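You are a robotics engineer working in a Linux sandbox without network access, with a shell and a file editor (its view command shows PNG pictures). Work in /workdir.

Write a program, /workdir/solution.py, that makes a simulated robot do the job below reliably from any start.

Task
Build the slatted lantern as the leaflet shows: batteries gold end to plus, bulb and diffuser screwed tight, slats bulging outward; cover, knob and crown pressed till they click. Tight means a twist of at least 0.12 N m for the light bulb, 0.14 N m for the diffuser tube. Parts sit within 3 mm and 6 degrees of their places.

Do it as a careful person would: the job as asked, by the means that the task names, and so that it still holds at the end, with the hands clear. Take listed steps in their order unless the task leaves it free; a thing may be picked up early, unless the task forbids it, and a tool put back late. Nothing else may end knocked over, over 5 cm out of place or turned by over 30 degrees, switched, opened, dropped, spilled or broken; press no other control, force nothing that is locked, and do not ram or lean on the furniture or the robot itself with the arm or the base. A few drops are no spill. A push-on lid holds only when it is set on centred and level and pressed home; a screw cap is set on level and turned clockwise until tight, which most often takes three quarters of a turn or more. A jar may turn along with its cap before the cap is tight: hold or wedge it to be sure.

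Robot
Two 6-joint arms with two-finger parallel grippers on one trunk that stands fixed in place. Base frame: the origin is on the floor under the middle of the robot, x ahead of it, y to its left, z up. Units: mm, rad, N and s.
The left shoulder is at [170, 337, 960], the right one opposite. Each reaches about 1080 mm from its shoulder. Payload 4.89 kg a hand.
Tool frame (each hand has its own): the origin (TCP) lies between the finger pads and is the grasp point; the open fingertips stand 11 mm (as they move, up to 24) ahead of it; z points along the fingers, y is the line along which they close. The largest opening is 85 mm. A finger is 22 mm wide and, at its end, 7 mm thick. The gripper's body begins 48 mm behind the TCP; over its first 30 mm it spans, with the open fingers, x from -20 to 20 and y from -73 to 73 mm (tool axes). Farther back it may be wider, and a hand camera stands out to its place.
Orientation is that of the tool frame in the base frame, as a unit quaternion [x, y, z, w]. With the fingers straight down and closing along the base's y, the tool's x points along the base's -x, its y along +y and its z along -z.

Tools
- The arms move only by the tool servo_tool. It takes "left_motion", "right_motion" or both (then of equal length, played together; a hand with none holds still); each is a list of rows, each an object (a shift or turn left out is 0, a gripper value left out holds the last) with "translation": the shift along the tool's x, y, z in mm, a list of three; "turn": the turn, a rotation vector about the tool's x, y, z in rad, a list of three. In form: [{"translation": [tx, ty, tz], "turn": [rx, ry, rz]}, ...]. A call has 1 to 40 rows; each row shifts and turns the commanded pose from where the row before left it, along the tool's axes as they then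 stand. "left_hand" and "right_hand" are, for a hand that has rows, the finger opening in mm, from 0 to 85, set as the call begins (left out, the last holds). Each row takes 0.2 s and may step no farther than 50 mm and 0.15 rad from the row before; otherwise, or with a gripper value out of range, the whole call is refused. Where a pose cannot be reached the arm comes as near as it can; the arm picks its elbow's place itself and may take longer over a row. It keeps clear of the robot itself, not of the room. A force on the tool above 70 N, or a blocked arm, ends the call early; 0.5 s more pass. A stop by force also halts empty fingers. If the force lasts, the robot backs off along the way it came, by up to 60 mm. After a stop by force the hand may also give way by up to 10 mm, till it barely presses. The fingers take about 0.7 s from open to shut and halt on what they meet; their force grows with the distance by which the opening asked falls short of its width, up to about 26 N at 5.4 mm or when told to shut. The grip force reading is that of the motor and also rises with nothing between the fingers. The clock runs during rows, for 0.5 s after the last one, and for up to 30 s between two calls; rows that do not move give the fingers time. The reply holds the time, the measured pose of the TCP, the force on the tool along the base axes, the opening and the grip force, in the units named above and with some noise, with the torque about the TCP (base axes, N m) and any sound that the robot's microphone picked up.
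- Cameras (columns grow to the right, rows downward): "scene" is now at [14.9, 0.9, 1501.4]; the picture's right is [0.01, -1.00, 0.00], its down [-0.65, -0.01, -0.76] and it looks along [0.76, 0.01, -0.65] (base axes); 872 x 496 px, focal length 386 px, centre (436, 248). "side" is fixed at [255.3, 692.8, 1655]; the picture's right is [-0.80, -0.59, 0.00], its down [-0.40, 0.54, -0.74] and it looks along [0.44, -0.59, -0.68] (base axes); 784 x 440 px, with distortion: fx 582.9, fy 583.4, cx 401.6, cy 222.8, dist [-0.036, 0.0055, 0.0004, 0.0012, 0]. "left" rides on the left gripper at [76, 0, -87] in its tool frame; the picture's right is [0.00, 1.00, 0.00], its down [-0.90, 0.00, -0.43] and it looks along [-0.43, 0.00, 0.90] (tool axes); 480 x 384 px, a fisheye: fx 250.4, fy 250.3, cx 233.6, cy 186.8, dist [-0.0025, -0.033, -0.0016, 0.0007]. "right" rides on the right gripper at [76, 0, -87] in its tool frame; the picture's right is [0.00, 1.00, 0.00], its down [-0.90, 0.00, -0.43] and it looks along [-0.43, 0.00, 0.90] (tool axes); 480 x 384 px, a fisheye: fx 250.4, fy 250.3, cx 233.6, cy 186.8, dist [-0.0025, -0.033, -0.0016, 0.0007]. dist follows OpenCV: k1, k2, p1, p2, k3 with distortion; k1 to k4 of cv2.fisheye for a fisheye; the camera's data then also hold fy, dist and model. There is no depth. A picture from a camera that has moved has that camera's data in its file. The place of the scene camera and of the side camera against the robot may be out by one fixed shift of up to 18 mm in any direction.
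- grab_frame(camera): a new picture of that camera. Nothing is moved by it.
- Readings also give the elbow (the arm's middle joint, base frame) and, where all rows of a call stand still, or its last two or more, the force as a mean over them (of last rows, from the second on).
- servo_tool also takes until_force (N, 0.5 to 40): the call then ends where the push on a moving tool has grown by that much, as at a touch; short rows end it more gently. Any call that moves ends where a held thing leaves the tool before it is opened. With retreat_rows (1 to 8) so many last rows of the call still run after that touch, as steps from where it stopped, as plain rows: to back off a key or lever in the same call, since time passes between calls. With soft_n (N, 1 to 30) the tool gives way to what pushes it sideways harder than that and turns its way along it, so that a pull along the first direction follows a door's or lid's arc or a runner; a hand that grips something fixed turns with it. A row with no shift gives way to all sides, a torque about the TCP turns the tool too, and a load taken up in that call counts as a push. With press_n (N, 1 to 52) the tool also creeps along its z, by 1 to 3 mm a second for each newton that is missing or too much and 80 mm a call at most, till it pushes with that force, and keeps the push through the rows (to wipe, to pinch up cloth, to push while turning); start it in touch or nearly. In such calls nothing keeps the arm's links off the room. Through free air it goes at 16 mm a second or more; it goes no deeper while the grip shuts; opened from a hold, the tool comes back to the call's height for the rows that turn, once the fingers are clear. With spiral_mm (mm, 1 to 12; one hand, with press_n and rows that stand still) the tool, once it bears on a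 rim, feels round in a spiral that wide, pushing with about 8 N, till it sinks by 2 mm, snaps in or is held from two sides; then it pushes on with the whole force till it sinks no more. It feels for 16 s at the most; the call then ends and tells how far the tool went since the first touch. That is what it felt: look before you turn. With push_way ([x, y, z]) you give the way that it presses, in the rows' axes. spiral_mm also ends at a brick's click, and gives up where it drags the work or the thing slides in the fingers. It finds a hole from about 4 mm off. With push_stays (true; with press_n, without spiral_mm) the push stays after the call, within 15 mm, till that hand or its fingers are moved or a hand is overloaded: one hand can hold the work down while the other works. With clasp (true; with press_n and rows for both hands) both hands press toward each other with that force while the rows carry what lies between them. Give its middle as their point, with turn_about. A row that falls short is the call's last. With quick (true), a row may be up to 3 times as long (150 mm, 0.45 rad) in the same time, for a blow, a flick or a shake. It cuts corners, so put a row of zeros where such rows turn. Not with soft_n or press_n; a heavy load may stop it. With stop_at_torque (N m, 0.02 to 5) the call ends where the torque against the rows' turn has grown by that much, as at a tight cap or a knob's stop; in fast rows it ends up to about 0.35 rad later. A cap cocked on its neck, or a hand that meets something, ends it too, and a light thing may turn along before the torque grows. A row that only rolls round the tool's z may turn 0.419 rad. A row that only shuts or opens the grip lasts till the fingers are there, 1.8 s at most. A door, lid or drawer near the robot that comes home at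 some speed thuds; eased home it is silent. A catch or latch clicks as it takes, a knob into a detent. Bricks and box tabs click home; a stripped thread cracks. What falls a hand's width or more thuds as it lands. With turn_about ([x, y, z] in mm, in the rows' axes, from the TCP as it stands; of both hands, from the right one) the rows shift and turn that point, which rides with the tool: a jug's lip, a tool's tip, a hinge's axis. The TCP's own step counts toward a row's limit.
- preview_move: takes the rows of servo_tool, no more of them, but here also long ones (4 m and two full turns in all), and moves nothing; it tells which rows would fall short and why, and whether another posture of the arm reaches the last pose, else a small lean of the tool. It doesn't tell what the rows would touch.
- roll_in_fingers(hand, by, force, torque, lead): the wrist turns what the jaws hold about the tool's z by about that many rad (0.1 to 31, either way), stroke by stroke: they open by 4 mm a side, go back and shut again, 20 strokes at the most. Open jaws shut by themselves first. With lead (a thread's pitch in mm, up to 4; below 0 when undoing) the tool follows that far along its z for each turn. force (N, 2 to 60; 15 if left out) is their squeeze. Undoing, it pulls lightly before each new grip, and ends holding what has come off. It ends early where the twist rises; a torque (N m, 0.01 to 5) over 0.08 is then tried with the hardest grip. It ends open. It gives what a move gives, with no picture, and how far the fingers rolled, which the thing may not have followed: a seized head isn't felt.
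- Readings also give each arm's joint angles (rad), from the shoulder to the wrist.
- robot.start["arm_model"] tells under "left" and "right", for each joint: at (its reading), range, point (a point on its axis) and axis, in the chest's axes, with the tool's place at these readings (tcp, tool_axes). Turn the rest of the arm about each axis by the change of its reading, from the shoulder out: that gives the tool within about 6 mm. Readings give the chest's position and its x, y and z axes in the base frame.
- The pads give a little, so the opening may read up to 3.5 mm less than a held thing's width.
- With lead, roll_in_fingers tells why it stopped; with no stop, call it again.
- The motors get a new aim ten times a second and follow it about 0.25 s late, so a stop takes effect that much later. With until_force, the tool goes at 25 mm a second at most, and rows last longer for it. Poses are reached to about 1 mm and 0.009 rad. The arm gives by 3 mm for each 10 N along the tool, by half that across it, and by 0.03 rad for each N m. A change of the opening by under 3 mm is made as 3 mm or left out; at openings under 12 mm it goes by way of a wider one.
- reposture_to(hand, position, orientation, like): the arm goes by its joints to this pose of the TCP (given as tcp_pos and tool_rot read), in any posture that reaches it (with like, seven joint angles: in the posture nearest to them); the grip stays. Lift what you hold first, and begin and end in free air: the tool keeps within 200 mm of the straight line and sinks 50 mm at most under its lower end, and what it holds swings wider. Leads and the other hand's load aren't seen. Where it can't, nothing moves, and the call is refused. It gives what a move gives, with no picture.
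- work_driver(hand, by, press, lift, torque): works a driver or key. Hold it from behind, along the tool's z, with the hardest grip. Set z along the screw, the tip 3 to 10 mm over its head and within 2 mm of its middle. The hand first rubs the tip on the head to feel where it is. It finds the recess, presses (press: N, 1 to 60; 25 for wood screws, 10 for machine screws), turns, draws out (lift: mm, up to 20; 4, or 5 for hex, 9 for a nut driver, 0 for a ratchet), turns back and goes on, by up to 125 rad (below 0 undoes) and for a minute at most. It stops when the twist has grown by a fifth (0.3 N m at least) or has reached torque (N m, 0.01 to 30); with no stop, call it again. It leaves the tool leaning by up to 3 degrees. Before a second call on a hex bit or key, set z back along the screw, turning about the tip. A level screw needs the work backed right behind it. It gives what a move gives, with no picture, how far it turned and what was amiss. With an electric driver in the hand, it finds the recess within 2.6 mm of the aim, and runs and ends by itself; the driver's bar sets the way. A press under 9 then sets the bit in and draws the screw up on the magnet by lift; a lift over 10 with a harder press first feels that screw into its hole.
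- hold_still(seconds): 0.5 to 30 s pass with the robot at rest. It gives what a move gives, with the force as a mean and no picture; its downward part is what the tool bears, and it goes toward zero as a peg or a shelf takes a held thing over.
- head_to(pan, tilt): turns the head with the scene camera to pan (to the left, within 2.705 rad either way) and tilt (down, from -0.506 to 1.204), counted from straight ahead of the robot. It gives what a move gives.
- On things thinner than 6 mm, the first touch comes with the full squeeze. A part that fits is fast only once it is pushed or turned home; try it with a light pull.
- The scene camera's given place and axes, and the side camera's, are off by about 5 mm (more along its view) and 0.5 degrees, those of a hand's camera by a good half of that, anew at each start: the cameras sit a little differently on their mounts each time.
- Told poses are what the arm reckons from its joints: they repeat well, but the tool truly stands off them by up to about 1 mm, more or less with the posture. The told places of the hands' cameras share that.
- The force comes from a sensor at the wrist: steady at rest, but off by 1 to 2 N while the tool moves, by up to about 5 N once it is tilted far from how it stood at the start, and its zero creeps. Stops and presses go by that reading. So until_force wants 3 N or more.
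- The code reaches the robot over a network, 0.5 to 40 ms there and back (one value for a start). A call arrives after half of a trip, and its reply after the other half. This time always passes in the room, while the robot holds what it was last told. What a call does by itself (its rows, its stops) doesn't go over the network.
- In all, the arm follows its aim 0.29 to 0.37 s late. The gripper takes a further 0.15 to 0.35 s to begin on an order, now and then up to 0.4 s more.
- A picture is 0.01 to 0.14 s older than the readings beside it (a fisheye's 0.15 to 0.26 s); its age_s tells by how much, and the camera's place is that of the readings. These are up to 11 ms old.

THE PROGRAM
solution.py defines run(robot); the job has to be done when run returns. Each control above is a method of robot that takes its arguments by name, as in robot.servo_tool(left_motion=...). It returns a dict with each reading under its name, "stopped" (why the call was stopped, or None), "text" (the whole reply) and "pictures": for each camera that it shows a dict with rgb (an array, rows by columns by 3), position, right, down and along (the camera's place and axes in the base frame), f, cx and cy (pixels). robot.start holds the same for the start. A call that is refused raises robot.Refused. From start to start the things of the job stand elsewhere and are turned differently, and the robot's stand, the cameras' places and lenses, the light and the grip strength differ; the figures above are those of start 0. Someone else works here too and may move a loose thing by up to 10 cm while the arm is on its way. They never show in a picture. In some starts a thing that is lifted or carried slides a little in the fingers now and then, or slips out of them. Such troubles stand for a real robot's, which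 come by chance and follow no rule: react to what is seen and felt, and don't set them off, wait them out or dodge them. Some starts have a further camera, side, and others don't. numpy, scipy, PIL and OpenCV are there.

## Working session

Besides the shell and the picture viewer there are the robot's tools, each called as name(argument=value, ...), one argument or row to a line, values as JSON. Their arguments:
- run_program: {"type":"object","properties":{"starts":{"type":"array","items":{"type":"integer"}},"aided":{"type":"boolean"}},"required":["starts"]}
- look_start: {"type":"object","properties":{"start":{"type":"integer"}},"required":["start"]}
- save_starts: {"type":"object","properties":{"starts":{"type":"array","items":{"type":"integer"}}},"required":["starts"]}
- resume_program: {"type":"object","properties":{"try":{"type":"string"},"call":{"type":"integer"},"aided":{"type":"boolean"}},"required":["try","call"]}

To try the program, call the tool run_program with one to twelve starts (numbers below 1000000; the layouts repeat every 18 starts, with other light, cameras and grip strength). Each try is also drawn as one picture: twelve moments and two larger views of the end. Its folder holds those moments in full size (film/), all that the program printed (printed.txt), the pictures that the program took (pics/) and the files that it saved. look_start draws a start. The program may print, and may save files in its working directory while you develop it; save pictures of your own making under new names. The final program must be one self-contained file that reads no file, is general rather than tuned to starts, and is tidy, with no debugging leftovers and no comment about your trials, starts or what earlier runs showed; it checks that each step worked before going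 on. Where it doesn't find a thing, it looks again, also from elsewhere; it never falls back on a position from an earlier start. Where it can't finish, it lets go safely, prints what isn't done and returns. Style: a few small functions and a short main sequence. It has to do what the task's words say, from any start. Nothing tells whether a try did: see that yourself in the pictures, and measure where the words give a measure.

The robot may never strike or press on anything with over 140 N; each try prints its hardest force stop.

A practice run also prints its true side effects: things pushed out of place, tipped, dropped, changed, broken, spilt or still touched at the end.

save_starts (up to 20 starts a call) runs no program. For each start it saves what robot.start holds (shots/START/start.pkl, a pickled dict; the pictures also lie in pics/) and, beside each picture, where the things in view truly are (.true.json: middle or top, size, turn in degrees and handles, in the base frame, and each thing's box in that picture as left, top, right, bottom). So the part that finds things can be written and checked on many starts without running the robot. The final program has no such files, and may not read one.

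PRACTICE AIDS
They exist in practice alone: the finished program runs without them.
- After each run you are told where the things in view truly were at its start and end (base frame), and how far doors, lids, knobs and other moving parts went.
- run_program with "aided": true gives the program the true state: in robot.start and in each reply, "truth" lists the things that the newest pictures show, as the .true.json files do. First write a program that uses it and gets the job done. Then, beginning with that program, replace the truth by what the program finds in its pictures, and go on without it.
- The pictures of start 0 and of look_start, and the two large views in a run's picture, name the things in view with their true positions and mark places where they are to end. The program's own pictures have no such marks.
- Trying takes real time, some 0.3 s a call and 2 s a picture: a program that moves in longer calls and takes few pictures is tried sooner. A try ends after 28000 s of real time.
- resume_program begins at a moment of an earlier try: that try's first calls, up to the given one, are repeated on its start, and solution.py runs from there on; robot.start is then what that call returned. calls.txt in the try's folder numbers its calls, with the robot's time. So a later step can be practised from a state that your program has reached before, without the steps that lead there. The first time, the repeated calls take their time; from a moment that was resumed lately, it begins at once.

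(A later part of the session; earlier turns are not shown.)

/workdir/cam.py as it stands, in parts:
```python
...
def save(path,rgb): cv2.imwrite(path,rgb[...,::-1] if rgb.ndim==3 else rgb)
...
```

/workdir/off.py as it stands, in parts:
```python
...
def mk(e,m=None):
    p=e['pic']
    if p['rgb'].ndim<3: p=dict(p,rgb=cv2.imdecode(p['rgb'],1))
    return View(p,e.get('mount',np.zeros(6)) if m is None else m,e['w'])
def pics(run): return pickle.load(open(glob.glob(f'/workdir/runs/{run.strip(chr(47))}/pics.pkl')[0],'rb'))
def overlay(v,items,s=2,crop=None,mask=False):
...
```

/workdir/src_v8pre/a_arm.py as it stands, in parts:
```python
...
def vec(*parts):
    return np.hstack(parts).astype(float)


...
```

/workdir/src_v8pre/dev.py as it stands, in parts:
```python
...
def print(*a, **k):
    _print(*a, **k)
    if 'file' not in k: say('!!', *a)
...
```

View /workdir/runs/029_start70/film.png

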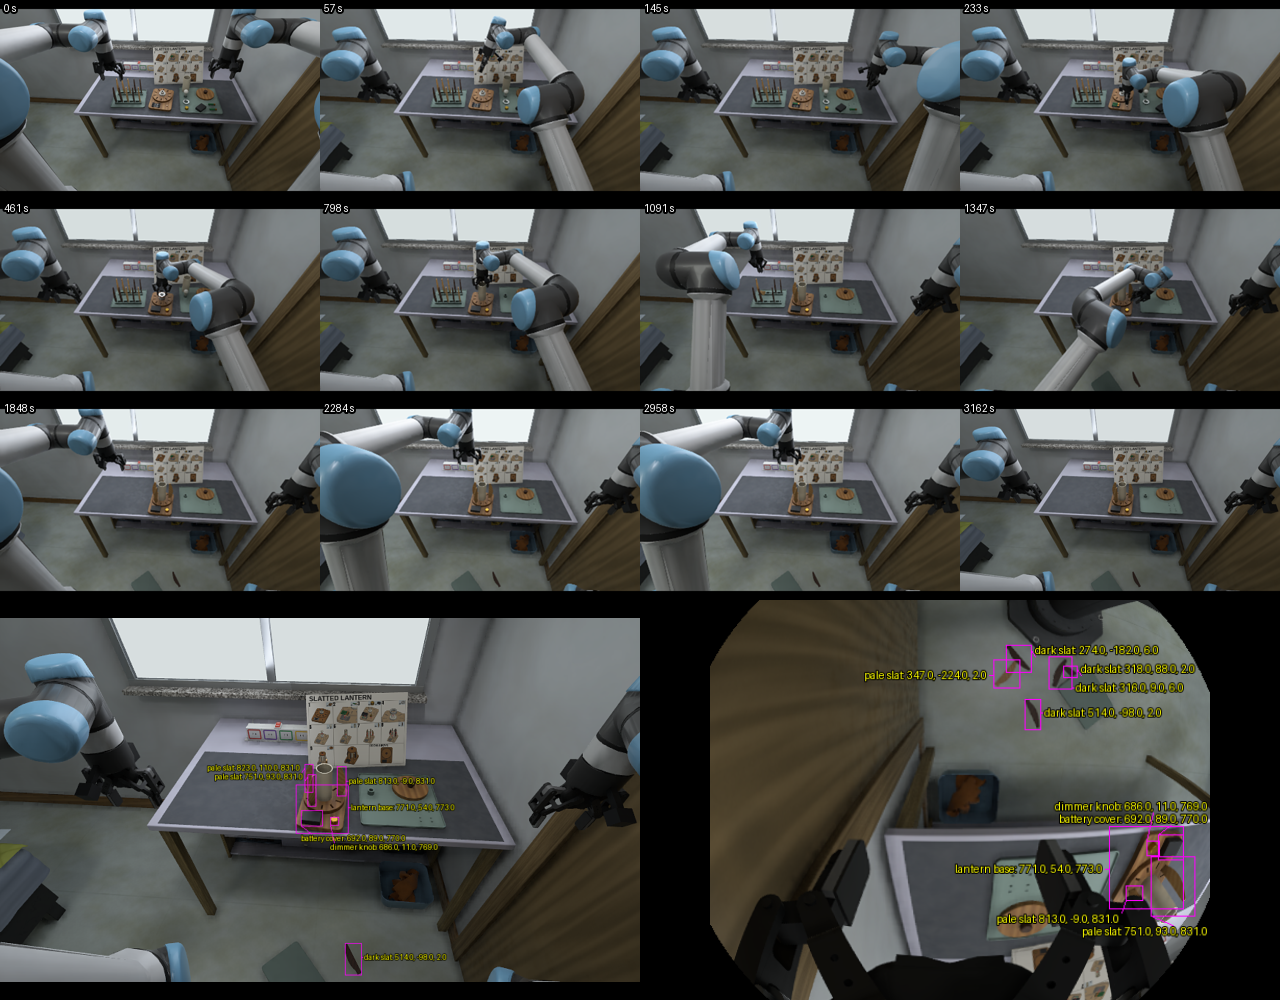

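```bash
cd /workdir && cat src/a_arm.py; ls runs/029_start70/pics | sed -n 60,90p; cat off.py | head -60
```

```text
"""Builds the slatted lantern: the right hand fits the parts from the tray, the left hand the slats.

Lengths are in mm, angles in rad. The hand frame has the base's axes when the fingers point down and close
along y. A place is (x, y, z, yaw, tilt about x, tilt about y); that of a part is the middle of its underside.
"""
from collections import namedtuple
from contextlib import suppress
from functools import lru_cache

import cv2
import numpy as np
from scipy.optimize import least_squares
from scipy.sparse.csgraph import dijkstra
from scipy.spatial import ConvexHull, cKDTree
from scipy.spatial.transform import Rotation as Rot

PI = np.pi
UP = np.array([0., 0., 1.])
TCP = np.zeros(3)
FINGERTIPS = -24.3 * UP
DOWN = Rot.from_quat([0, 1, 0, 0])
CAMERA, CAMERA_AXES = np.array([-76., 0., 87.]), DOWN * Rot.from_euler('YZ', [-.4445, PI / 2])
TABLE, TRAY, CEILING = 740, 4, 965


class Trouble(Exception):
    """A step did not work."""


# ---------------------------------------------------------------- geometry

def vec(*parts):
    return np.hstack(parts).astype(float)


def norm(v):
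    return np.linalg.norm(v, axis=-1)


def heading(angle):
    return vec(np.cos(angle), np.sin(angle), 0)


def nearest(angle, to, period=2 * PI):
    """The angle, give or take whole periods, that lies nearest to another."""
    return angle + period * np.round((to - angle) / period)


def at(point, yaw=0, tilt=(0, 0)):
    return vec(point, yaw, tilt)


def above(place, z):
    return vec(place[:2], z, place[3:])


def attitude(place):
    return Rot.from_rotvec(vec(place[4:], 0)) * Rot.from_rotvec(place[3] * UP)


def placed(points, place):
    return attitude(place).apply(points) + place[:3]


def as_place(point, R, yaw=0):
    """The place of a point and a rotation, its yaw counted near the one given."""
    up = R.apply(UP)
    tilt = np.cross(UP, up) / np.sinc(np.arccos(min(up[2], 1)) / PI)
    return at(point, nearest((Rot.from_rotvec(-tilt) * R).as_rotvec()[2], yaw), tilt[:2])


def joined(outer, inner):
    """Where something is that has the inner place in the frame of the outer."""
    return as_place(placed(inner[:3], outer), attitude(outer) * attitude(inner), outer[3] + inner[3])


def inverse(place):
    back = attitude(place).inv()
    return as_place(-back.apply(place[:3]), back, -place[3])


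# ---------------------------------------------------------------- the arms

class Arm:
    """One arm. It takes a tip, which is a point of the hand frame, to places."""

    def __init__(self, robot, name):
        self.robot, self.name, self.side = robot, name, 1 if name == 'left' else -1
        self.root = vec(robot.start['arm_model'][name]['point'][0]) + robot.start['chest position']
        self.mount, self.held, self.clicked = np.zeros(6), None, False
        self.read(robot.start)
        self.aim = self.place

    def read(self, reply):
        value = {key[len(self.name) + 1:]: reply[key] for key in reply if key.startswith(self.name + '_')}
        wound = self.side * (value['joint angles'][6] - value['joint angles'][0])
        self.place = as_place(value['tcp_pos'], Rot.from_quat(value['tool_rot']) * DOWN.inv(), wound)
        self.force, self.twist, self.opening = vec(value['wrist_force']), value['ft_torque'][2], value['opening']
        self.stopped = reply.get('stopped') or ''
        self.clicked |= any(sound in str(reply.get('heard')) for sound in ('snap', 'click'))

    def azimuth(self, point):
        x, y = point[:2] - self.root[:2]
        return np.arctan2(y, x) + self.side * np.arcsin(134 / np.hypot(x, y))

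    def wound(self, place):
        """The place with its yaw counted within the last joint's range."""
        return at(place[:3], nearest(place[3], self.azimuth(place)), place[4:])

    def spare(self, place, tip=TCP):
        """How much of the reach is left with the tip at a place."""
        wrist, fingers = placed(242 * UP - tip, place), attitude(place).apply(-UP)
        across = heading(self.azimuth(wrist) + PI / 2)
        link = np.cross(fingers, across)
        return 817 - norm(np.cross(wrist - 100 * link / norm(link) - self.root, across))

    def leaning(self, place, tip=TCP, way=None, margin=6):
        """The place, with the fingers leant outward, or along a given way, as far as it takes to reach it."""
        axis = heading((self.azimuth(place) if way is None else way) - PI / 2)[:2]
        for lean in np.arange(0, .7, .01):
            leant = at(place[:3], place[3], place[4:] + lean * axis)
            if self.spare(leant, tip) > margin:
                return leant
        raise Trouble(f'the {self.name} arm cannot reach {place[:3].round()}')

    def servo(self, rows, opening=None, **options):
        """Plays rows, given as places in the frame of the hand as it then stands."""
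        motion = [dict(translation=DOWN.apply(row[:3]).tolist(), turn=DOWN.apply(attitude(row).as_rotvec()).tolist())
                  for row in rows]
        if opening is not None:
            options[self.name + '_hand'] = opening
        reply = self.robot.servo_tool(**{self.name + '_motion': motion}, **options)
        self.read(reply)
        for row in rows:
            self.aim = joined(self.aim, row)
        if self.stopped or 'press_n' in options or 'out of reach' in reply['text']:
            self.aim = self.place
        if self.held is not None and 'left the tool' in self.stopped:
            raise Trouble(f'the {self.held.name} slipped out of the fingers')

    def play(self, rows, opening=None, **options):
        """Plays any number of rows, until something stops them."""
        for i in range(0, len(rows), 40):
            self.servo(rows[i:i + 40], opening, **options)
            if self.stopped:
                return

    def rows(self, start, end, tip, step):
        """Rows that take the tip along a straight line, and the place of the hand after them."""
        count = int(max(norm((end - joined(start, at(tip)))[:3]) / step, norm((end - start)[3:]) / .14)) + 1
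        while True:
            line = np.linspace(joined(start, at(tip)), end, count + 1)[1:]
            path = [start] + [joined(self.leaning(place, tip), at(-tip)) for place in line]
            rows = [joined(inverse(a), b) for a, b in zip(path, path[1:])]
            if all(norm(row[:3]) < 48 and norm(row[3:]) < .145 for row in rows):
                return rows, path[-1]
            count += 1 + count // 5

    def move(self, *places, tip=TCP, opening=None, step=45, rest=0):
        """Takes the tip through places in free air."""
        rows, start = [], self.aim
        for place in places:
            more, start = self.rows(start, place, tip, step)
            rows += more
        self.play(rows + [at(TCP)] * rest, opening)
        if self.stopped:
            raise Trouble(f'the {self.name} hand was stopped: {self.stopped}')

    def shift(self, by, opening=None, step=45, rest=0, **options):
        """Shifts the hand without turning it; the options are those of servo_tool."""
        count = int(norm(by) / step) + 1
        self.play([at(attitude(self.aim).inv().apply(by / count))] * count + [at(TCP)] * rest, opening, **options)

    def settle(self, place, tip=TCP):
        """Moves in free air, then corrects by the readings until the tip is at the place."""
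        self.move(place, tip=tip, rest=2)
        if norm((self.place - self.aim)[3:]) > .008:
            self.aim = self.place
            self.move(place, tip=tip, rest=2)
        for _ in range(4):
            miss = place[:3] - placed(tip, self.place)
            if norm(miss * [1, 1, .4]) < .3:
                break
            self.shift(miss, rest=2)
        self.aim = self.aim + at(placed(tip, self.place) - placed(tip, self.aim))

    def rise(self, z=CEILING):
        if self.aim[2] < z - 1:
            self.move(above(self.aim, z))

    def grip(self, opening):
        self.servo([at(TCP)], opening)

    def look(self):
        return View(self.robot.grab_frame(camera=self.name)['pictures'][self.name], self.mount, self.opening)

    def park(self):
        self.rise()
        self.move(at((450, self.side * 450, 1050)))
1002_left.png
1004_left.json
1004_left.png
1010_left.json
1010_left.png
1012_left.json
1012_left.png
1014_left.json
1014_left.png
1016_left.json
1016_left.png
1018_left.json
1018_left.png
1020_left.json
1020_left.png
1023_left.json
1023_left.png
1030_left.json
1030_left.png
1034_left.json
1034_left.png
1042_left.json
1042_left.png
1045_left.json
1045_left.png
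1047_left.json
1047_left.png
1049_left.json
1049_left.png
1051_left.json
1051_left.png
import pickle,time,glob,json,sys
for f in ('a_arm','b_see','c_job'): exec(open(f'/workdir/src/{f}.py').read())
from cam import grid as tile, save
def mk(e,m=None):
    p=e['pic']
    if p['rgb'].ndim<3: p=dict(p,rgb=cv2.imdecode(p['rgb'],1))
    return View(p,e.get('mount',np.zeros(6)) if m is None else m,e['w'])
def pics(run): return pickle.load(open(glob.glob(f'/workdir/runs/{run.strip(chr(47))}/pics.pkl')[0],'rb'))
def overlay(v,items,s=2,crop=None,mask=False):
    im=v.picture['rgb'].copy()
    if mask: im[v.clear==0]=im[v.clear==0]*.7+[40,0,40]
    im=cv2.resize(im,None,fx=s,fy=s,interpolation=cv2.INTER_CUBIC)
    for shape,place in items:
        for b in shape:
            for u in v.project(placed(v.outline(b,place)[0],place)): cv2.circle(im,tuple(np.round((u+.5)*s-.5).astype(int)),0 if s<2 else 1,(255,0,0),-1)
    if crop is not None:
        c=(v.project(crop[0])*s).astype(int); r=int(crop[1]*s); im=cv2.copyMakeBorder(im,3*r,3*r,3*r,3*r,0)[max(c[1]+2*r,0):c[1]+4*r,max(c[0]+2*r,0):c[0]+4*r]
    return im
np.set_printoptions(precision=3,suppress=True,linewidth=170)
```

```bash
cd /workdir && sed -n 1,3p runs/029_start70/calls.txt | cut -c1-250; awk '$0 ~ /^ *(58[0-9]|59[0-9]|60[0-9])[ :.]/' runs/029_start70/calls.txt | cut -c1-220; cat src/dev.py | head -120
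```

```text
1 2.1 s servo_tool
2 4.2 s servo_tool
3 4.2 s grab_frame
580 1106.0 s grab_frame
581 1108.3 s servo_tool
582 1108.3 s grab_frame
583 1129.1 s servo_tool
584 1131.6 s servo_tool
585 1131.6 s grab_frame
586 1132.7 s servo_tool
587 1134.2 s servo_tool
588 1135.5 s servo_tool
589 1136.7 s servo_tool
590 1138.0 s servo_tool
591 1139.3 s servo_tool
592 1139.3 s grab_frame
593 1141.2 s servo_tool
594 1142.4 s servo_tool
595 1143.7 s servo_tool
596 1145.0 s servo_tool
597 1146.2 s servo_tool
598 1152.5 s servo_tool
599 1154.0 s servo_tool
600 1156.1 s servo_tool
601 1164.8 s servo_tool
602 1165.8 s servo_tool
603 1168.1 s servo_tool
604 1173.4 s servo_tool
605 1173.4 s grab_frame
606 1181.3 s servo_tool
607 1181.3 s grab_frame
608 1184.8 s servo_tool
609 1184.9 s grab_frame


# ---- development wrapper (not part of the final program)
import pickle, time, traceback
np.set_printoptions(precision=2, suppress=True, linewidth=200)
LOG, PICS, TRUTH, CLOCK = open('log.txt', 'w'), [], [[]], [0, 0]
def say(*a): print(f'[{CLOCK[0]:.0f}s c{CLOCK[1]} p{len(PICS)-1}]', *a, file=LOG, flush=True)
class Spy:
    def __init__(s, robot): s.r = robot; s.start = robot.start; s.Refused = robot.Refused
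    def __getattr__(s, name):
        def call(**kw):
            r = getattr(s.r, name)(**kw); CLOCK[0] = r.get('time', CLOCK[0]); CLOCK[1] += 1
            if r.get('truth'): TRUTH[0] = r['truth']
            r.pop('truth', None)
            odd = {k: v for k, v in kw.items() if 'motion' not in k and '_hand' not in k}
            if name != 'grab_frame' and (r.get('stopped') and 'until_force' not in odd or r.get('heard') or odd and 'until_force' not in odd or 'out of reach' in r['text']):
                h = 'left' if 'left_motion' in kw or kw.get('hand') == 'left' else 'right'
                say('   ', name[:5], odd, vec(r[h + '_tcp_pos']), 'F', vec(r[h + '_wrist_force']), 'Tz', r[h + '_ft_torque'][2], 'w', r[h + '_opening'], (r.get('stopped') or '').split(': ')[-1][:36], r.get('heard') or '', 'OOR' * ('out of reach' in r['text']), r.get('fingers rolled', ''))
            return r
        return call
def true_of(name, p):
    T = [t for t in TRUTH[0] if name in t['name'].split()[-1]]
    if not T: return ''
    t = min(T, key=lambda t: norm(vec(t['centre'][:2]) - p[:2])); return f"true {t['centre']} y{t['yaw']:.0f} t{t['tilt']}"
_look = Arm.look
def look(s):
    v = _look(s); PICS.append(dict(pic=dict(v.picture, rgb=cv2.imencode('.png', v.picture['rgb'])[1]), mount=s.mount.copy(), w=s.opening, place=s.place, held=s.held and tuple(s.held), truth=TRUTH[0], arm=s.name, base=JOB[0].base, fitted=list(JOB[0].fitted), loose=[tuple(t) for t in JOB[0].loose], caller=traceback.extract_stack()[-2].name)); return v
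Arm.look = look
JOB = [None]
def wrap(name, after):
    f = globals()[name]
    def g(*a, **k):
        r = f(*a, **k); after(r, *a); return r
    g.__name__ = name; globals()[name] = g
wrap('calibrate', lambda r, job, arm: say('calibrated', arm.name, job.base[:4], arm.mount * [1, 1, 1, 100, 100, 100]))
wrap('survey', lambda r, job, arm, *a: say('survey', ' '.join(f'{sh[:1]}{n[:2]}{p[:2].round().astype(int)}' for n, sh, p in job.loose if ('slat' in n) == (arm.name == 'left'))))
wrap('measure_base', lambda r, job, arm, v: say('  base', job.base[:2], round(job.base[3], 4), f'{agreement([v], SLOTS + [SOCKET, PLATE], job.base):.2f}', '' if r else 'LOST'))
wrap('find_base', lambda r, job, arm: say('find_base', job.base[:4]))
wrap('measure_part', lambda r, job, v, n, p: len(v) > 1 and say('  part', n, r[:5], f'{agreement(v[-1:], PARTS[n].shape, r):.2f}', true_of(n, r)))
def carried(r, job, arm, goal): say('  carried to z', round(placed(arm.held.spot[:3], arm.place)[2] - job.base[2]))
wrap('carry', carried)
wrap('dip', lambda r, arm, place, d, f, h=9: say('  dip' if h < 5 else '  touch', (r - place[:3]).round(1), 'S' * bool(arm.stopped)))
wrap('tube_top', lambda r, job, arm: say('  tube top', r[:3] - job.base[:3]))
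wrap('feel_in', lambda r, arm, place, *a: say('  in' if r else '  NOT in', round(placed(arm.held.spot[:3], arm.place)[2] - place[2], 1)))
wrap('tighten', lambda r, *a: say('  twist', round(r, 2)))
wrap('press', lambda r, arm, point, force: say('  pressed', force, 'off', round(r, 1)))
def fell(r, job, views, name, shade, *a):
    c = vec(-10.3, 0, 71.5) if name == 'slat' else PARTS[name].top / 2 * UP
    say('  fallen', name, shade, len(r))
    for p in r[:3]: say('   guess', round(agreement(views, fallen_shape(name, p), p), 2), round(likeness(views, name, shade, p), 2), placed(c, p).round(), 'tilt', round(np.degrees(norm(p[4:]))), true_of(name, placed(c, p)))
wrap('find_fallen', fell)
_close = close_on
def close_on(arm, thing, hold, width):
    off = joined(inverse(arm.place), joined(thing.place, hold))
    try: _close(arm, thing, hold, width)
    finally:
        if 'pick' != traceback.extract_stack()[-2].name: say('  close', arm.name, 'hold', hold[:3].round(), 'off', off, 'w', round(width, 1), arm.opening, 'hand', arm.place.round(1))
wrap('hand_over', lambda r, g, t, c: say('  handed', t.force, true_of(t.held.name, t.place)))
wrap('look_closer', lambda r, arm, views, name, place, hand: say('  closer', *(['NONE'] if r is None else [(r - place)[:3], round(agreement(views[-2:], fallen_shape(name, r), r), 2)])))
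wrap('measure_held', lambda r, job, arm: say('  held spot', arm.held.spot, true_of(arm.held.name, arm.place)))
wrap('drag_free', lambda r, job, arm, place, hold: say('  dragged', placed(hold[:3] * [1, 0, 1], place).round(), 'to', arm.place[:2].round()))
wrap('retrieve', lambda r, job, arm: say('RETRIEVED', bool(arm.held)))
for n in ('fit_battery', 'fit_cap', 'fit_ring', 'fit_bulb', 'fit_tube', 'fit_slat', 'fit_crown', 'draw_near'):
    wrap(n, lambda r, job, *a, n=n: say('DONE', n, *[x for x in a if isinstance(x, (str, float))]))
_print = print
def print(*a, **k):
    _print(*a, **k)
    if 'file' not in k: say('!!', *a)
_init = Job.__init__
def init(s, robot): _init(s, robot); JOB[0] = s
Job.__init__ = init
_run = run
def run(robot):
    try: _run(Spy(robot))
    finally: pickle.dump(PICS, open('pics.pkl', 'wb'))
```

```bash
cd /workdir && cat > t40.py <<'E'
from off import *
P=pics('029_start70')
print(len(P))
ims=[]
for i in (62,66,69,70):
    v=mk(P[i]); ims.append(overlay(v,[],s=3,crop=(vec(860,370,790),70)))
save(tile(ims,2),'tmp.png') if False else cv2.imwrite('tmp.png',cv2.cvtColor(np.vstack([np.hstack(ims[:2]),np.hstack(ims[2:])]),cv2.COLOR_RGB2BGR))
E
python3 t40.py
```

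```text
587
```

View /workdir/tmp.png

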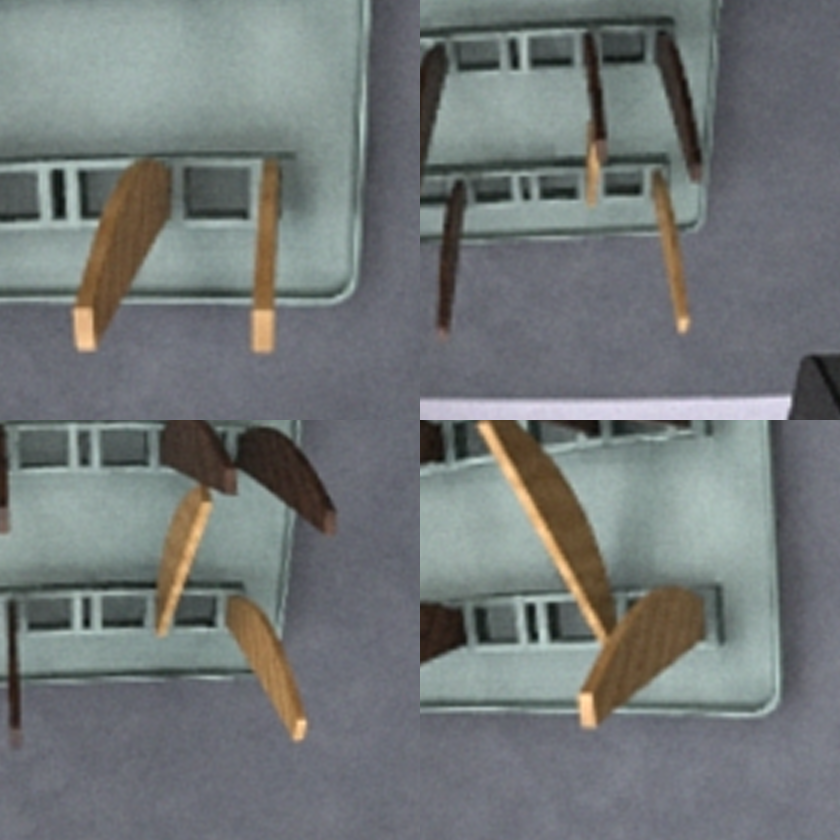

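```bash
cd /workdir; sed -n 1,140p src/b_see.py
```

```text
# ---------------------------------------------------------------- the parts
# A shape is a list of convex bodies, each given by its corners.

def circle(radius, *heights, middle=(0, 0)):
    return np.array([radius * heading(a) + vec(middle, z) for z in heights for a in np.arange(48) * PI / 24])


def block(length, width, *heights, middle=(0, 0)):
    corners = [(i * length / 2, j * width / 2, 0) for i in (-1, 1) for j in (-1, 1)]
    return np.array([vec(middle, z) + corner for z in heights for corner in corners])


def ball(radius, height):
    return np.vstack([circle(radius * np.cos(a), height + radius * np.sin(a)) for a in np.linspace(-1.5, 1.5, 25)])


def blade():
    """A slat: its straight edge is at +x, its bulge at -x."""
    widths = {0: 20, **{z: 31 - .0035 * (z - 66) ** 2 for z in np.linspace(33, 143, 21)}}
    return np.array([(x, y, z) for z, width in widths.items() for x in (5.2, 5.2 - width) for y in (-2.5, 2.5)])


def hand_bodies(opening):
    """The gripper's body, the fingers and their links."""
    bodies, back = [block(42, 90, 50, 68)], opening ** 2 / 600
    for side in (-1, 1):
        bodies.append(block(23, 9, 20, back - 25, middle=(0, side * (opening / 2 + 4))))
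        bodies.append(np.vstack([block(26, 24, 11 + back, middle=(0, side * (opening / 2 + 14))),
                                 block(36, 54, 55, 65, middle=(0, side * 45))]))
    return bodies


def cloud(bodies):
    """Points a few mm apart all over convex bodies."""
    points = []
    for corners in np.vstack([body[ConvexHull(body).simplices] for body in bodies]):
        count = int(norm(corners - np.roll(corners, 1, 0)).max() / 3) + 1
        i, j = np.triu_indices(count + 1)
        points.append(np.column_stack([i, j - i, count - j]) @ corners / count)
    points = np.vstack(points)
    return points[np.unique(np.round(points / 3) @ [1, 1e3, 1e6], return_index=True)[1]]


@lru_cache(None)
def hand_cloud(opening):
    return cloud(hand_bodies(opening) + [circle(45, 78, 190), block(70, 44, 68, 110, middle=(-68, 0))])


@lru_cache(None)
def part_cloud(name):
    return cloud([np.vstack([body, body * [1, 1, 0]]) for body in PARTS[name].shape])


# plan: the outline that is searched for; skin: points that show the tint; hold: the TCP's height in the grip;
# hover: the room left under the part, should it slide down in the fingers;
# rim, seat: the height over the base's underside at which the part meets its mount, and at which it is home.
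Part = namedtuple('Part', 'shape plan skin tint top hold width hover rim seat')
PARTS = dict(
    battery=Part([circle(6.8, -24, 24)[:, [2, 0, 1]] + 7 * UP], block(48, 14, 7), block(12, 4, 12), (-.27, .17),
                 14, 26, 13.9, 24, 33, 21.5),
    knob=Part([circle(11, 17)], circle(11.5, 17), circle(6, 17), (.115, .44), 17, 26, 24.9, 24, 32, 20.5),
    cover=Part([block(64.3, 45.6, 20), block(64.3, 45.6, 0, 20)], block(65, 46, 20), circle(15, 20), (0, -.02),
               20, 27, 45.6, 24, 32, 20),
    ring=Part([circle(23.75, 12), circle(14.9, 12)], circle(23.75, 12), circle(19, 12), (0, -.02),
              12, 23.5, 46.8, 24, 66, 48),
    bulb=Part([ball(17.4, 50.7)], circle(18, 51), circle(8, 58), (0, 0), 68, 48, 34.4, 30, 62.5, 46),
    tube=Part([circle(28.1, 129), circle(25.1, 129), circle(28.1, 0, 129)], circle(27, 129), circle(26.5, 129),
              (.025, .04), 129, 110, 56.2, 40, 60, 34.5),
    crown=Part([circle(68.6, 13), circle(14.8, 22, 36)], circle(68.6, 13), circle(50, 13), (.135, .165),
               36, 42, 29.6, 24, 162, 157),
    slat=Part([block(10.4, 5, 143), blade()], None, np.array([(-4, 0, z) for z in range(100, 136, 5)]), (.125, .14),
              143, 129, 4.8, 40, 36, 20))
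SHADES = dict(pale=.08, dark=-.065)

# The long parts lying on their sides. pitches: their turns about x; grips: the heights at which they may be taken.
Lying = namedtuple('Lying', 'shape pitches grips')
LYING = dict(
    bulb=Lying([ball(17.4, 50.7), np.vstack([ball(11.3, 29), circle(7.5, 17)]), circle(6.3, 5.5, 18)], [1.43], [53]),
    tube=Lying([circle(28.1, 0, 129)], [PI / 2], [65, 85, 105, 20]),
    slat=Lying([blade()], [PI / 2, -PI / 2], [66, 80, 54, 95, 110, 25]))

# The base's frame lies under the lantern's axis, with x away from the battery end.
SLOT_ANGLES = np.arange(10) * PI / 5
SLOTS = [placed(block(20.7, 5.6, 36, middle=(56.9, 0)), at(TCP, a)) for a in SLOT_ANGLES]
PLATE = np.vstack([circle(22, 20, middle=(x, y)) for x in (-118, 62) for y in (-60, 60)])
SOCKET, DISC = circle(7.1, 66), circle(75, 36)
HOLDER, SHAFT, BAYS = (-109, 28), (-109, -50.3), [(-100.1, 28), (-117.8, 28)]
BASE_CLOUD = cloud([np.vstack([PLATE, PLATE * [1, 1, 0]]), circle(75, 20, 36), circle(24, 36, 48), circle(13, 48, 66),
                    block(40, 57, 20, 32, middle=HOLDER), circle(2.5, 20, 32, middle=SHAFT)])
POCKET_CLOUD = cloud([block(32, 40, 0, 16, middle=(-5, 0))])


# ---------------------------------------------------------------- the pictures

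class View:
    """A picture of a hand camera, with the error of its mount taken out."""

    def __init__(self, picture, mount, opening):
        self.picture, self.rgb = picture, picture['rgb'].astype(np.float32)
        self.told = Rot.from_matrix(np.transpose([picture[k] for k in ('right', 'down', 'along')]))
        self.remount(mount)
        rows, columns = np.indices(self.rgb.shape[:2])
        self.clear = (np.hypot(columns - picture['cx'], rows - picture['cy']) < .95 * picture['f']).astype(np.uint8)
        self.clear[:3] = self.clear[-3:] = self.clear[:, :3] = self.clear[:, -3:] = 0
        for body in hand_bodies(opening):
            self.hide((self.told * CAMERA_AXES.inv()).apply(body - CAMERA) + picture['position'])
        self.usual = np.median(self.rgb[self.clear > 0], 0)

    def remount(self, mount):
        self.mount, self.eye = mount, self.picture['position'] + self.told.apply(mount[:3])
        self.axes = (self.told * Rot.from_rotvec(mount[3:])).as_matrix()

    def project(self, points):
        x, y, z = np.moveaxis((points - self.eye) @ self.axes, -1, 0)
        lens, r = self.picture, np.hypot(x, y) + 1e-9
        angle = np.minimum(np.arctan2(r, z), 1.3)
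        scale = angle * np.polyval([*lens['dist'][::-1], 1], angle ** 2) / r
        return np.stack([lens['cx'] + lens['f'] * x * scale, lens['cy'] + lens['fy'] * y * scale], -1)

    def hide(self, body):
        """Marks what a convex body covers as not to be used."""
        points, _ = self.outline(body, at(TCP))
        corners = np.round(self.project(points)).astype(np.int32)
        cv2.fillPoly(self.clear, [corners], 0)
        cv2.polylines(self.clear, [corners], True, 0, 5)

    def sample(self, image, pixels):
        u, v = np.moveaxis(pixels.reshape(len(pixels), -1, 2).astype(np.float32), -1, 0)
        return cv2.remap(image, u, v, cv2.INTER_LINEAR).reshape(pixels.shape[:-1] + image.shape[2:])

    def outline(self, body, place):
        """Points of a convex body that lie on its outline, a few pixels apart, and the outline's way there."""
        seen = (placed(body, place) - self.eye) @ self.axes
        flat = seen[:, :2] / np.maximum(seen[:, 2:], 5)
        ring = cv2.convexHull(flat.astype(np.float32), returnPoints=False).ravel()
        ring = np.append(ring, ring[0])
        run = vec(0, np.cumsum(norm(np.diff(flat[ring], axis=0)) + 1e-9))
        count = int(np.clip(run[-1] * self.picture['f'] / 2.5, 12, 120))
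```

```bash
cd /workdir && cat > t41.py <<'E'
from off import *
P=pics('029_start70')
for i in (66,70):
    print(i,[ (t['name'][:4],t['centre'],t.get('size'),round(t['yaw']),t['tilt']) for t in P[i]['truth'] if 'slat' in t['name'] or 'rack' in t['name'] or 'tray' in t['name']])
print(P[66]['truth'][0])
E
python3 t41.py; n=$(grep -n "slipped" runs/029_start77/log.txt | head -1 | cut -d: -f1); ./lg.sh 029_start77 $((n-4)) 9999 'slipped|guess|RETR|closer|close|drag|DONE' | head -60; sed -n 140,330p src/b_see.py
```

```text
66 [('pale', [853.0, 392.0, 815.0], [32.0, 5.0, 143.0], -176, 0), ('dark', [861.0, 260.0, 815.0], [32.0, 5.0, 143.0], -176, 0), ('pale', [812.0, 345.0, 797.0], [32.0, 5.0, 143.0], -177, 49), ('dark', [864.0, 216.0, 815.0], [32.0, 5.0, 143.0], -176, 0), ('pale', [751.0, 93.0, 831.0], [32.0, 5.0, 143.0], 139, 0), ('dark', [753.0, 385.0, 815.0], [32.0, 5.0, 143.0], -176, 0), ('pale', [861.0, 45.0, 832.0], [32.0, 5.0, 143.0], -5, 2), ('dark', [749.0, 341.0, 815.0], [32.0, 5.0, 143.0], -176, 6), ('pale', [823.0, 110.0, 831.0], [32.0, 5.0, 143.0], 67, 0), ('dark', [761.0, 254.0, 815.0], [32.0, 5.0, 143.0], -176, 0)]
70 [('pale', [853.0, 392.0, 815.0], [32.0, 5.0, 143.0], -176, 0), ('dark', [861.0, 260.0, 815.0], [32.0, 5.0, 143.0], -176, 0), ('pale', [812.0, 345.0, 797.0], [32.0, 5.0, 143.0], -177, 49), ('dark', [864.0, 216.0, 815.0], [32.0, 5.0, 143.0], -176, 0), ('pale', [751.0, 93.0, 831.0], [32.0, 5.0, 143.0], 139, 0), ('dark', [753.0, 385.0, 815.0], [32.0, 5.0, 143.0], -176, 0), ('pale', [861.0, 45.0, 832.0], [32.0, 5.0, 143.0], -5, 2), ('dark', [749.0, 341.0, 815.0], [32.0, 5.0, 143.0], -176, 6), ('pale', [823.0, 110.0, 831.0], [32.0, 5.0, 143.0], 67, 0), ('dark', [761.0, 254.0, 815.0], [32.0, 5.0, 143.0], -176, 0)]
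{'name': 'lantern base', 'centre': [771.0, 54.0, 773.0], 'size': [165.0, 225.0, 66.0], 'yaw': -95.0, 'tilt': 0, 'foot_top_z': [740.0, 806.0]}
[1023s p59] DONE fit_slat pale 2.5132741228718345
[1051s p61] !! fit_slat: the slat slipped out of the fingers
[1095s p70] RETRIEVED False
[1164s p74] DONE fit_slat pale 5.026548245743669
[1242s p78] DONE fit_slat pale 1.2566370614359172
[1312s p96] RETRIEVED False
[1381s p114] RETRIEVED False
[1451s p132] RETRIEVED False
[1520s p150] RETRIEVED False
[1590s p168] RETRIEVED False
[1660s p186] RETRIEVED False
[1730s p204] RETRIEVED False
[1800s p222] RETRIEVED False
[1869s p240] RETRIEVED False
[1980s p253] DONE fit_slat dark 3.141592653589793
[2070s p257] DONE fit_slat dark 4.39822971502571
[2155s p261] DONE fit_slat dark 1.8849555921538759
[2246s p265] DONE fit_slat dark 5.654866776461628
[2337s p269] DONE fit_slat dark 0.6283185307179586
[2403s p287] RETRIEVED False
[2469s p305] RETRIEVED False
[2537s p323] RETRIEVED False
[2604s p341] RETRIEVED False
[2671s p359] RETRIEVED False
[2737s p377] RETRIEVED False
[2804s p395] RETRIEVED False
[2869s p413] RETRIEVED False
[2911s p428] guess 0.68 0.81 [809. 245. 755.] tilt 84 true [806, 237, 769] y14 t95
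[2937s p430] closer NONE
[2946s p433] RETRIEVED False
        count = int(np.clip(run[-1] * self.picture['f'] / 2.5, 12, 120))
        steps = (np.arange(count) + .5) / count * run[-1]
        k = np.searchsorted(run, steps) - 1
        way = body[ring[k + 1]] - body[ring[k]]
        return body[ring[k]] + way * ((steps - run[k]) / np.diff(run)[k])[:, None], way / norm(way)[:, None]

    def edges(self, shape, place, width):
        """For the shape's outline points in clear view: the points, the nearest edges, their normals and strengths."""
        points, ways = map(np.vstack, zip(*[self.outline(body, place) for body in shape]))
        pixels = self.project(placed(points, place))
        along = self.project(placed(points + .3 * ways, place)) - pixels
        along /= norm(along)[:, None] + 1e-9
        normals = along[:, ::-1] * [1, -1]
        steps = np.arange(-width - 1, width + 1.01, .25)
        line = pixels[:, None] + steps[:, None] * normals[:, None]
        colours = sum(self.sample(self.rgb, line + k * along[:, None]) for k in (-.8, 0, .8)) / 3
        slope, steps = norm(colours[:, 4:] - colours[:, :-4]) / 3 ** .5, steps[2:-2]
        peak = (slope[:, 2:-2] >= slope[:, :-4]) & (slope[:, 2:-2] >= slope[:, 4:])
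        best = (peak * slope[:, 2:-2] * np.exp(-(steps[2:-2] / width) ** 2)).argmax(1) + 2
        a, b, c = (slope[np.arange(len(best)), best + k] for k in (-2, 0, 2))
        offset = steps[best] + np.clip(.25 * (a - c) / (a - 2 * b + c - 1e-6), -.5, .5)
        strength = b * (b >= np.maximum(a, c))
        clear = self.sample(self.clear, pixels) > 0
        return points[clear], (pixels + offset[:, None] * normals)[clear], normals[clear], strength[clear]


def misses(view, place, edges):
    points, pixels, normals, strength = edges
    return ((view.project(placed(points, place)) - pixels) * normals).sum(1) * np.minimum(strength / 12, 1)


def agreement(views, shape, place):
    """The share of the shape's outline that the views bear out."""
    hits = []
    for view in views:
        points, pixels, _, strength = view.edges(shape, place, 2)
        hits += list((norm(view.project(placed(points, place)) - pixels) < 1) & (strength > 4))
    return sum(hits) / (len(hits) + 8)


def fit(views, shape, place, free=(0, 1, 3), widths=(5, 3, 1.5, 1.5), mount=None, seen=None):
    """Moves the shape until its outline lies on the views' edges.

    A mount that is given is fitted too, in place. Seen tells where each view by itself shows the shape.
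    """
    start, free = vec(place, np.zeros(6) if mount is None else mount), list(free)
    scales = vec(10, 10, 3, .2, .03, .03, 3, 3, 5, .006, .006, .006)
    free += [] if mount is None else range(6, 12)
    state = start.copy()

    def residuals(values):
        state[free] = start[free] + values * scales[free]
        for view in views if mount is not None else ():
            view.remount(state[6:])
        return vec(*[misses(view, state[:6], e) for view, e in zip(views, edges)], .3 * values)

    values = np.zeros(len(free))
    for width in widths:
        edges = [view.edges(shape, *((seen[i], 2) if seen else (state[:6], width))) for i, view in enumerate(views)]
        seen = None
        values = least_squares(residuals, values, loss='cauchy', f_scale=width / 4, ftol=1e-4).x
        residuals(values)
    if mount is not None:
        mount[:] = state[6:]
    return state[:6]


def best_fit(views, shape, starts, free=(0, 1, 3), widths=(5, 3, 1.5, 1.5)):
    """Fits the shape from several places; gives the best agreement and its place."""
    places = [fit(views, shape, start, free, widths) for start in starts]
    return max(((agreement(views, shape, place), place) for place in places), key=lambda found: found[0])


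def around(place, step):
    """The place and eight others round it."""
    return [place + at((i * step, j * step, 0)) for i in (0, -1, 1) for j in (0, -1, 1)]


def grid(box, z, step):
    x, y = np.meshgrid(np.arange(box[0], box[1], step), np.arange(box[2], box[3], step), indexing='ij')
    return np.stack([x, y, np.full(x.shape, z)], -1)


def edge_field(view, points):
    """How strong the edges are on a level grid and which way they run, as a complex number with the angle doubled."""
    pixels = view.project(points)
    image = cv2.GaussianBlur(view.sample(view.rgb, pixels), (0, 0), .7)
    slope = np.gradient(image, axis=0) + 1j * np.gradient(image, axis=1)
    field = (slope ** 2).mean(2)
    clear = view.sample(view.clear, pixels) > 0
    return field / (abs(field) + 9) * clear, clear


def peaks(score, count, radius):
    score, found = score.copy(), []
    for _ in range(count):
        i, j = np.unravel_index(score.argmax(), score.shape)
        found.append((i, j))
        score[max(i - radius, 0):i + radius + 1, max(j - radius, 0):j + radius + 1] = -9
    return found


def search(views, outlines, box, z, yaws=(0,), count=4, step=1.5):
    """The places in the box at which level outlines, all of one height, match the views best."""
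    points = grid(box, z + outlines[0][0, 2], step)
    fields, clears = zip(*[edge_field(view, points) for view in views])
    field = sum(fields) / (sum(clears) + .5)
    field = cv2.GaussianBlur(np.dstack([field.real, field.imag]).astype(np.float32), (0, 0), .8)
    half = int(max(norm(o[:, :2]).max() for o in outlines) / step) + 2
    field = cv2.copyMakeBorder(field, half, half, half, half, cv2.BORDER_CONSTANT)
    scores = []
    for yaw in yaws:
        pattern = np.zeros((2 * half + 1, 2 * half + 1), complex)
        for outline in outlines:
            ring = cv2.convexHull(placed(outline, at(TCP, yaw))[:, :2].astype(np.float32))[:, 0] @ [1, 1j] / step
            for a, b in zip(ring, np.roll(ring, 1)):
                line = np.linspace(a, b, int(abs(b - a)) + 1, endpoint=False) + half * (1 + 1j) + .5 + .5j
                pattern[line.real.astype(int), line.imag.astype(int)] = -((b - a) / abs(b - a)) ** 2
        pattern = (np.dstack([pattern.real, pattern.imag]) / np.count_nonzero(pattern)).astype(np.float32)
        scores.append(cv2.matchTemplate(field, pattern, cv2.TM_CCORR))
    best, which = np.max(scores, 0), np.argmax(scores, 0)
    return [(best[ij], at(vec(points[ij][:2], z), yaws[which[ij]])) for ij in peaks(best, count, int(15 / step))]


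def tints(view, points):
    """How red, how yellow and how light the view is at the points, against its usual colour."""
    colour = view.sample(view.rgb, view.project(points)) + 8
    r, g, b = np.moveaxis(colour / (view.usual + 8), -1, 0)
    return np.stack([(r - g) / (r + g), (g - b) / (g + b), (r + g + b) / 3], -1)


def search_slats(views, box, z, count):
    """The places in the box at which all views show wood all over an upright slat's face."""
    points, scores = grid(box, z, 2), []
    face = [(x, 0, h) for h in (25, 50, 75, 100) for x in (2, -8, -18)] + [(0, 0, h) for h in range(110, 143, 6)]
    beside = [(10, 0, 120), (10, 0, 60), (-16, 0, 138), (-31, 0, 62), (0, 0, 152)]
    for yaw in (0, PI):
        spots = points[:, :, None] + placed(face + beside, at(TCP, yaw))
        wood = [np.clip(tints(v, spots)[..., 0] * 15, 0, 1) for v in views]
        clear = [v.sample(v.clear, v.project(spots)) > 0 for v in views]
        wood = np.min(np.where(clear, wood, 1), 0) * (sum(clear) >= min(2, len(views)))
        scores.append(wood[..., :len(face)].mean(-1) - .5 * wood[..., len(face):].mean(-1))
    best, which = np.max(scores, 0), np.argmax(scores, 0)
    return [(best[ij], at(points[ij], which[ij] * PI)) for ij in peaks(best, count, 12)]
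```

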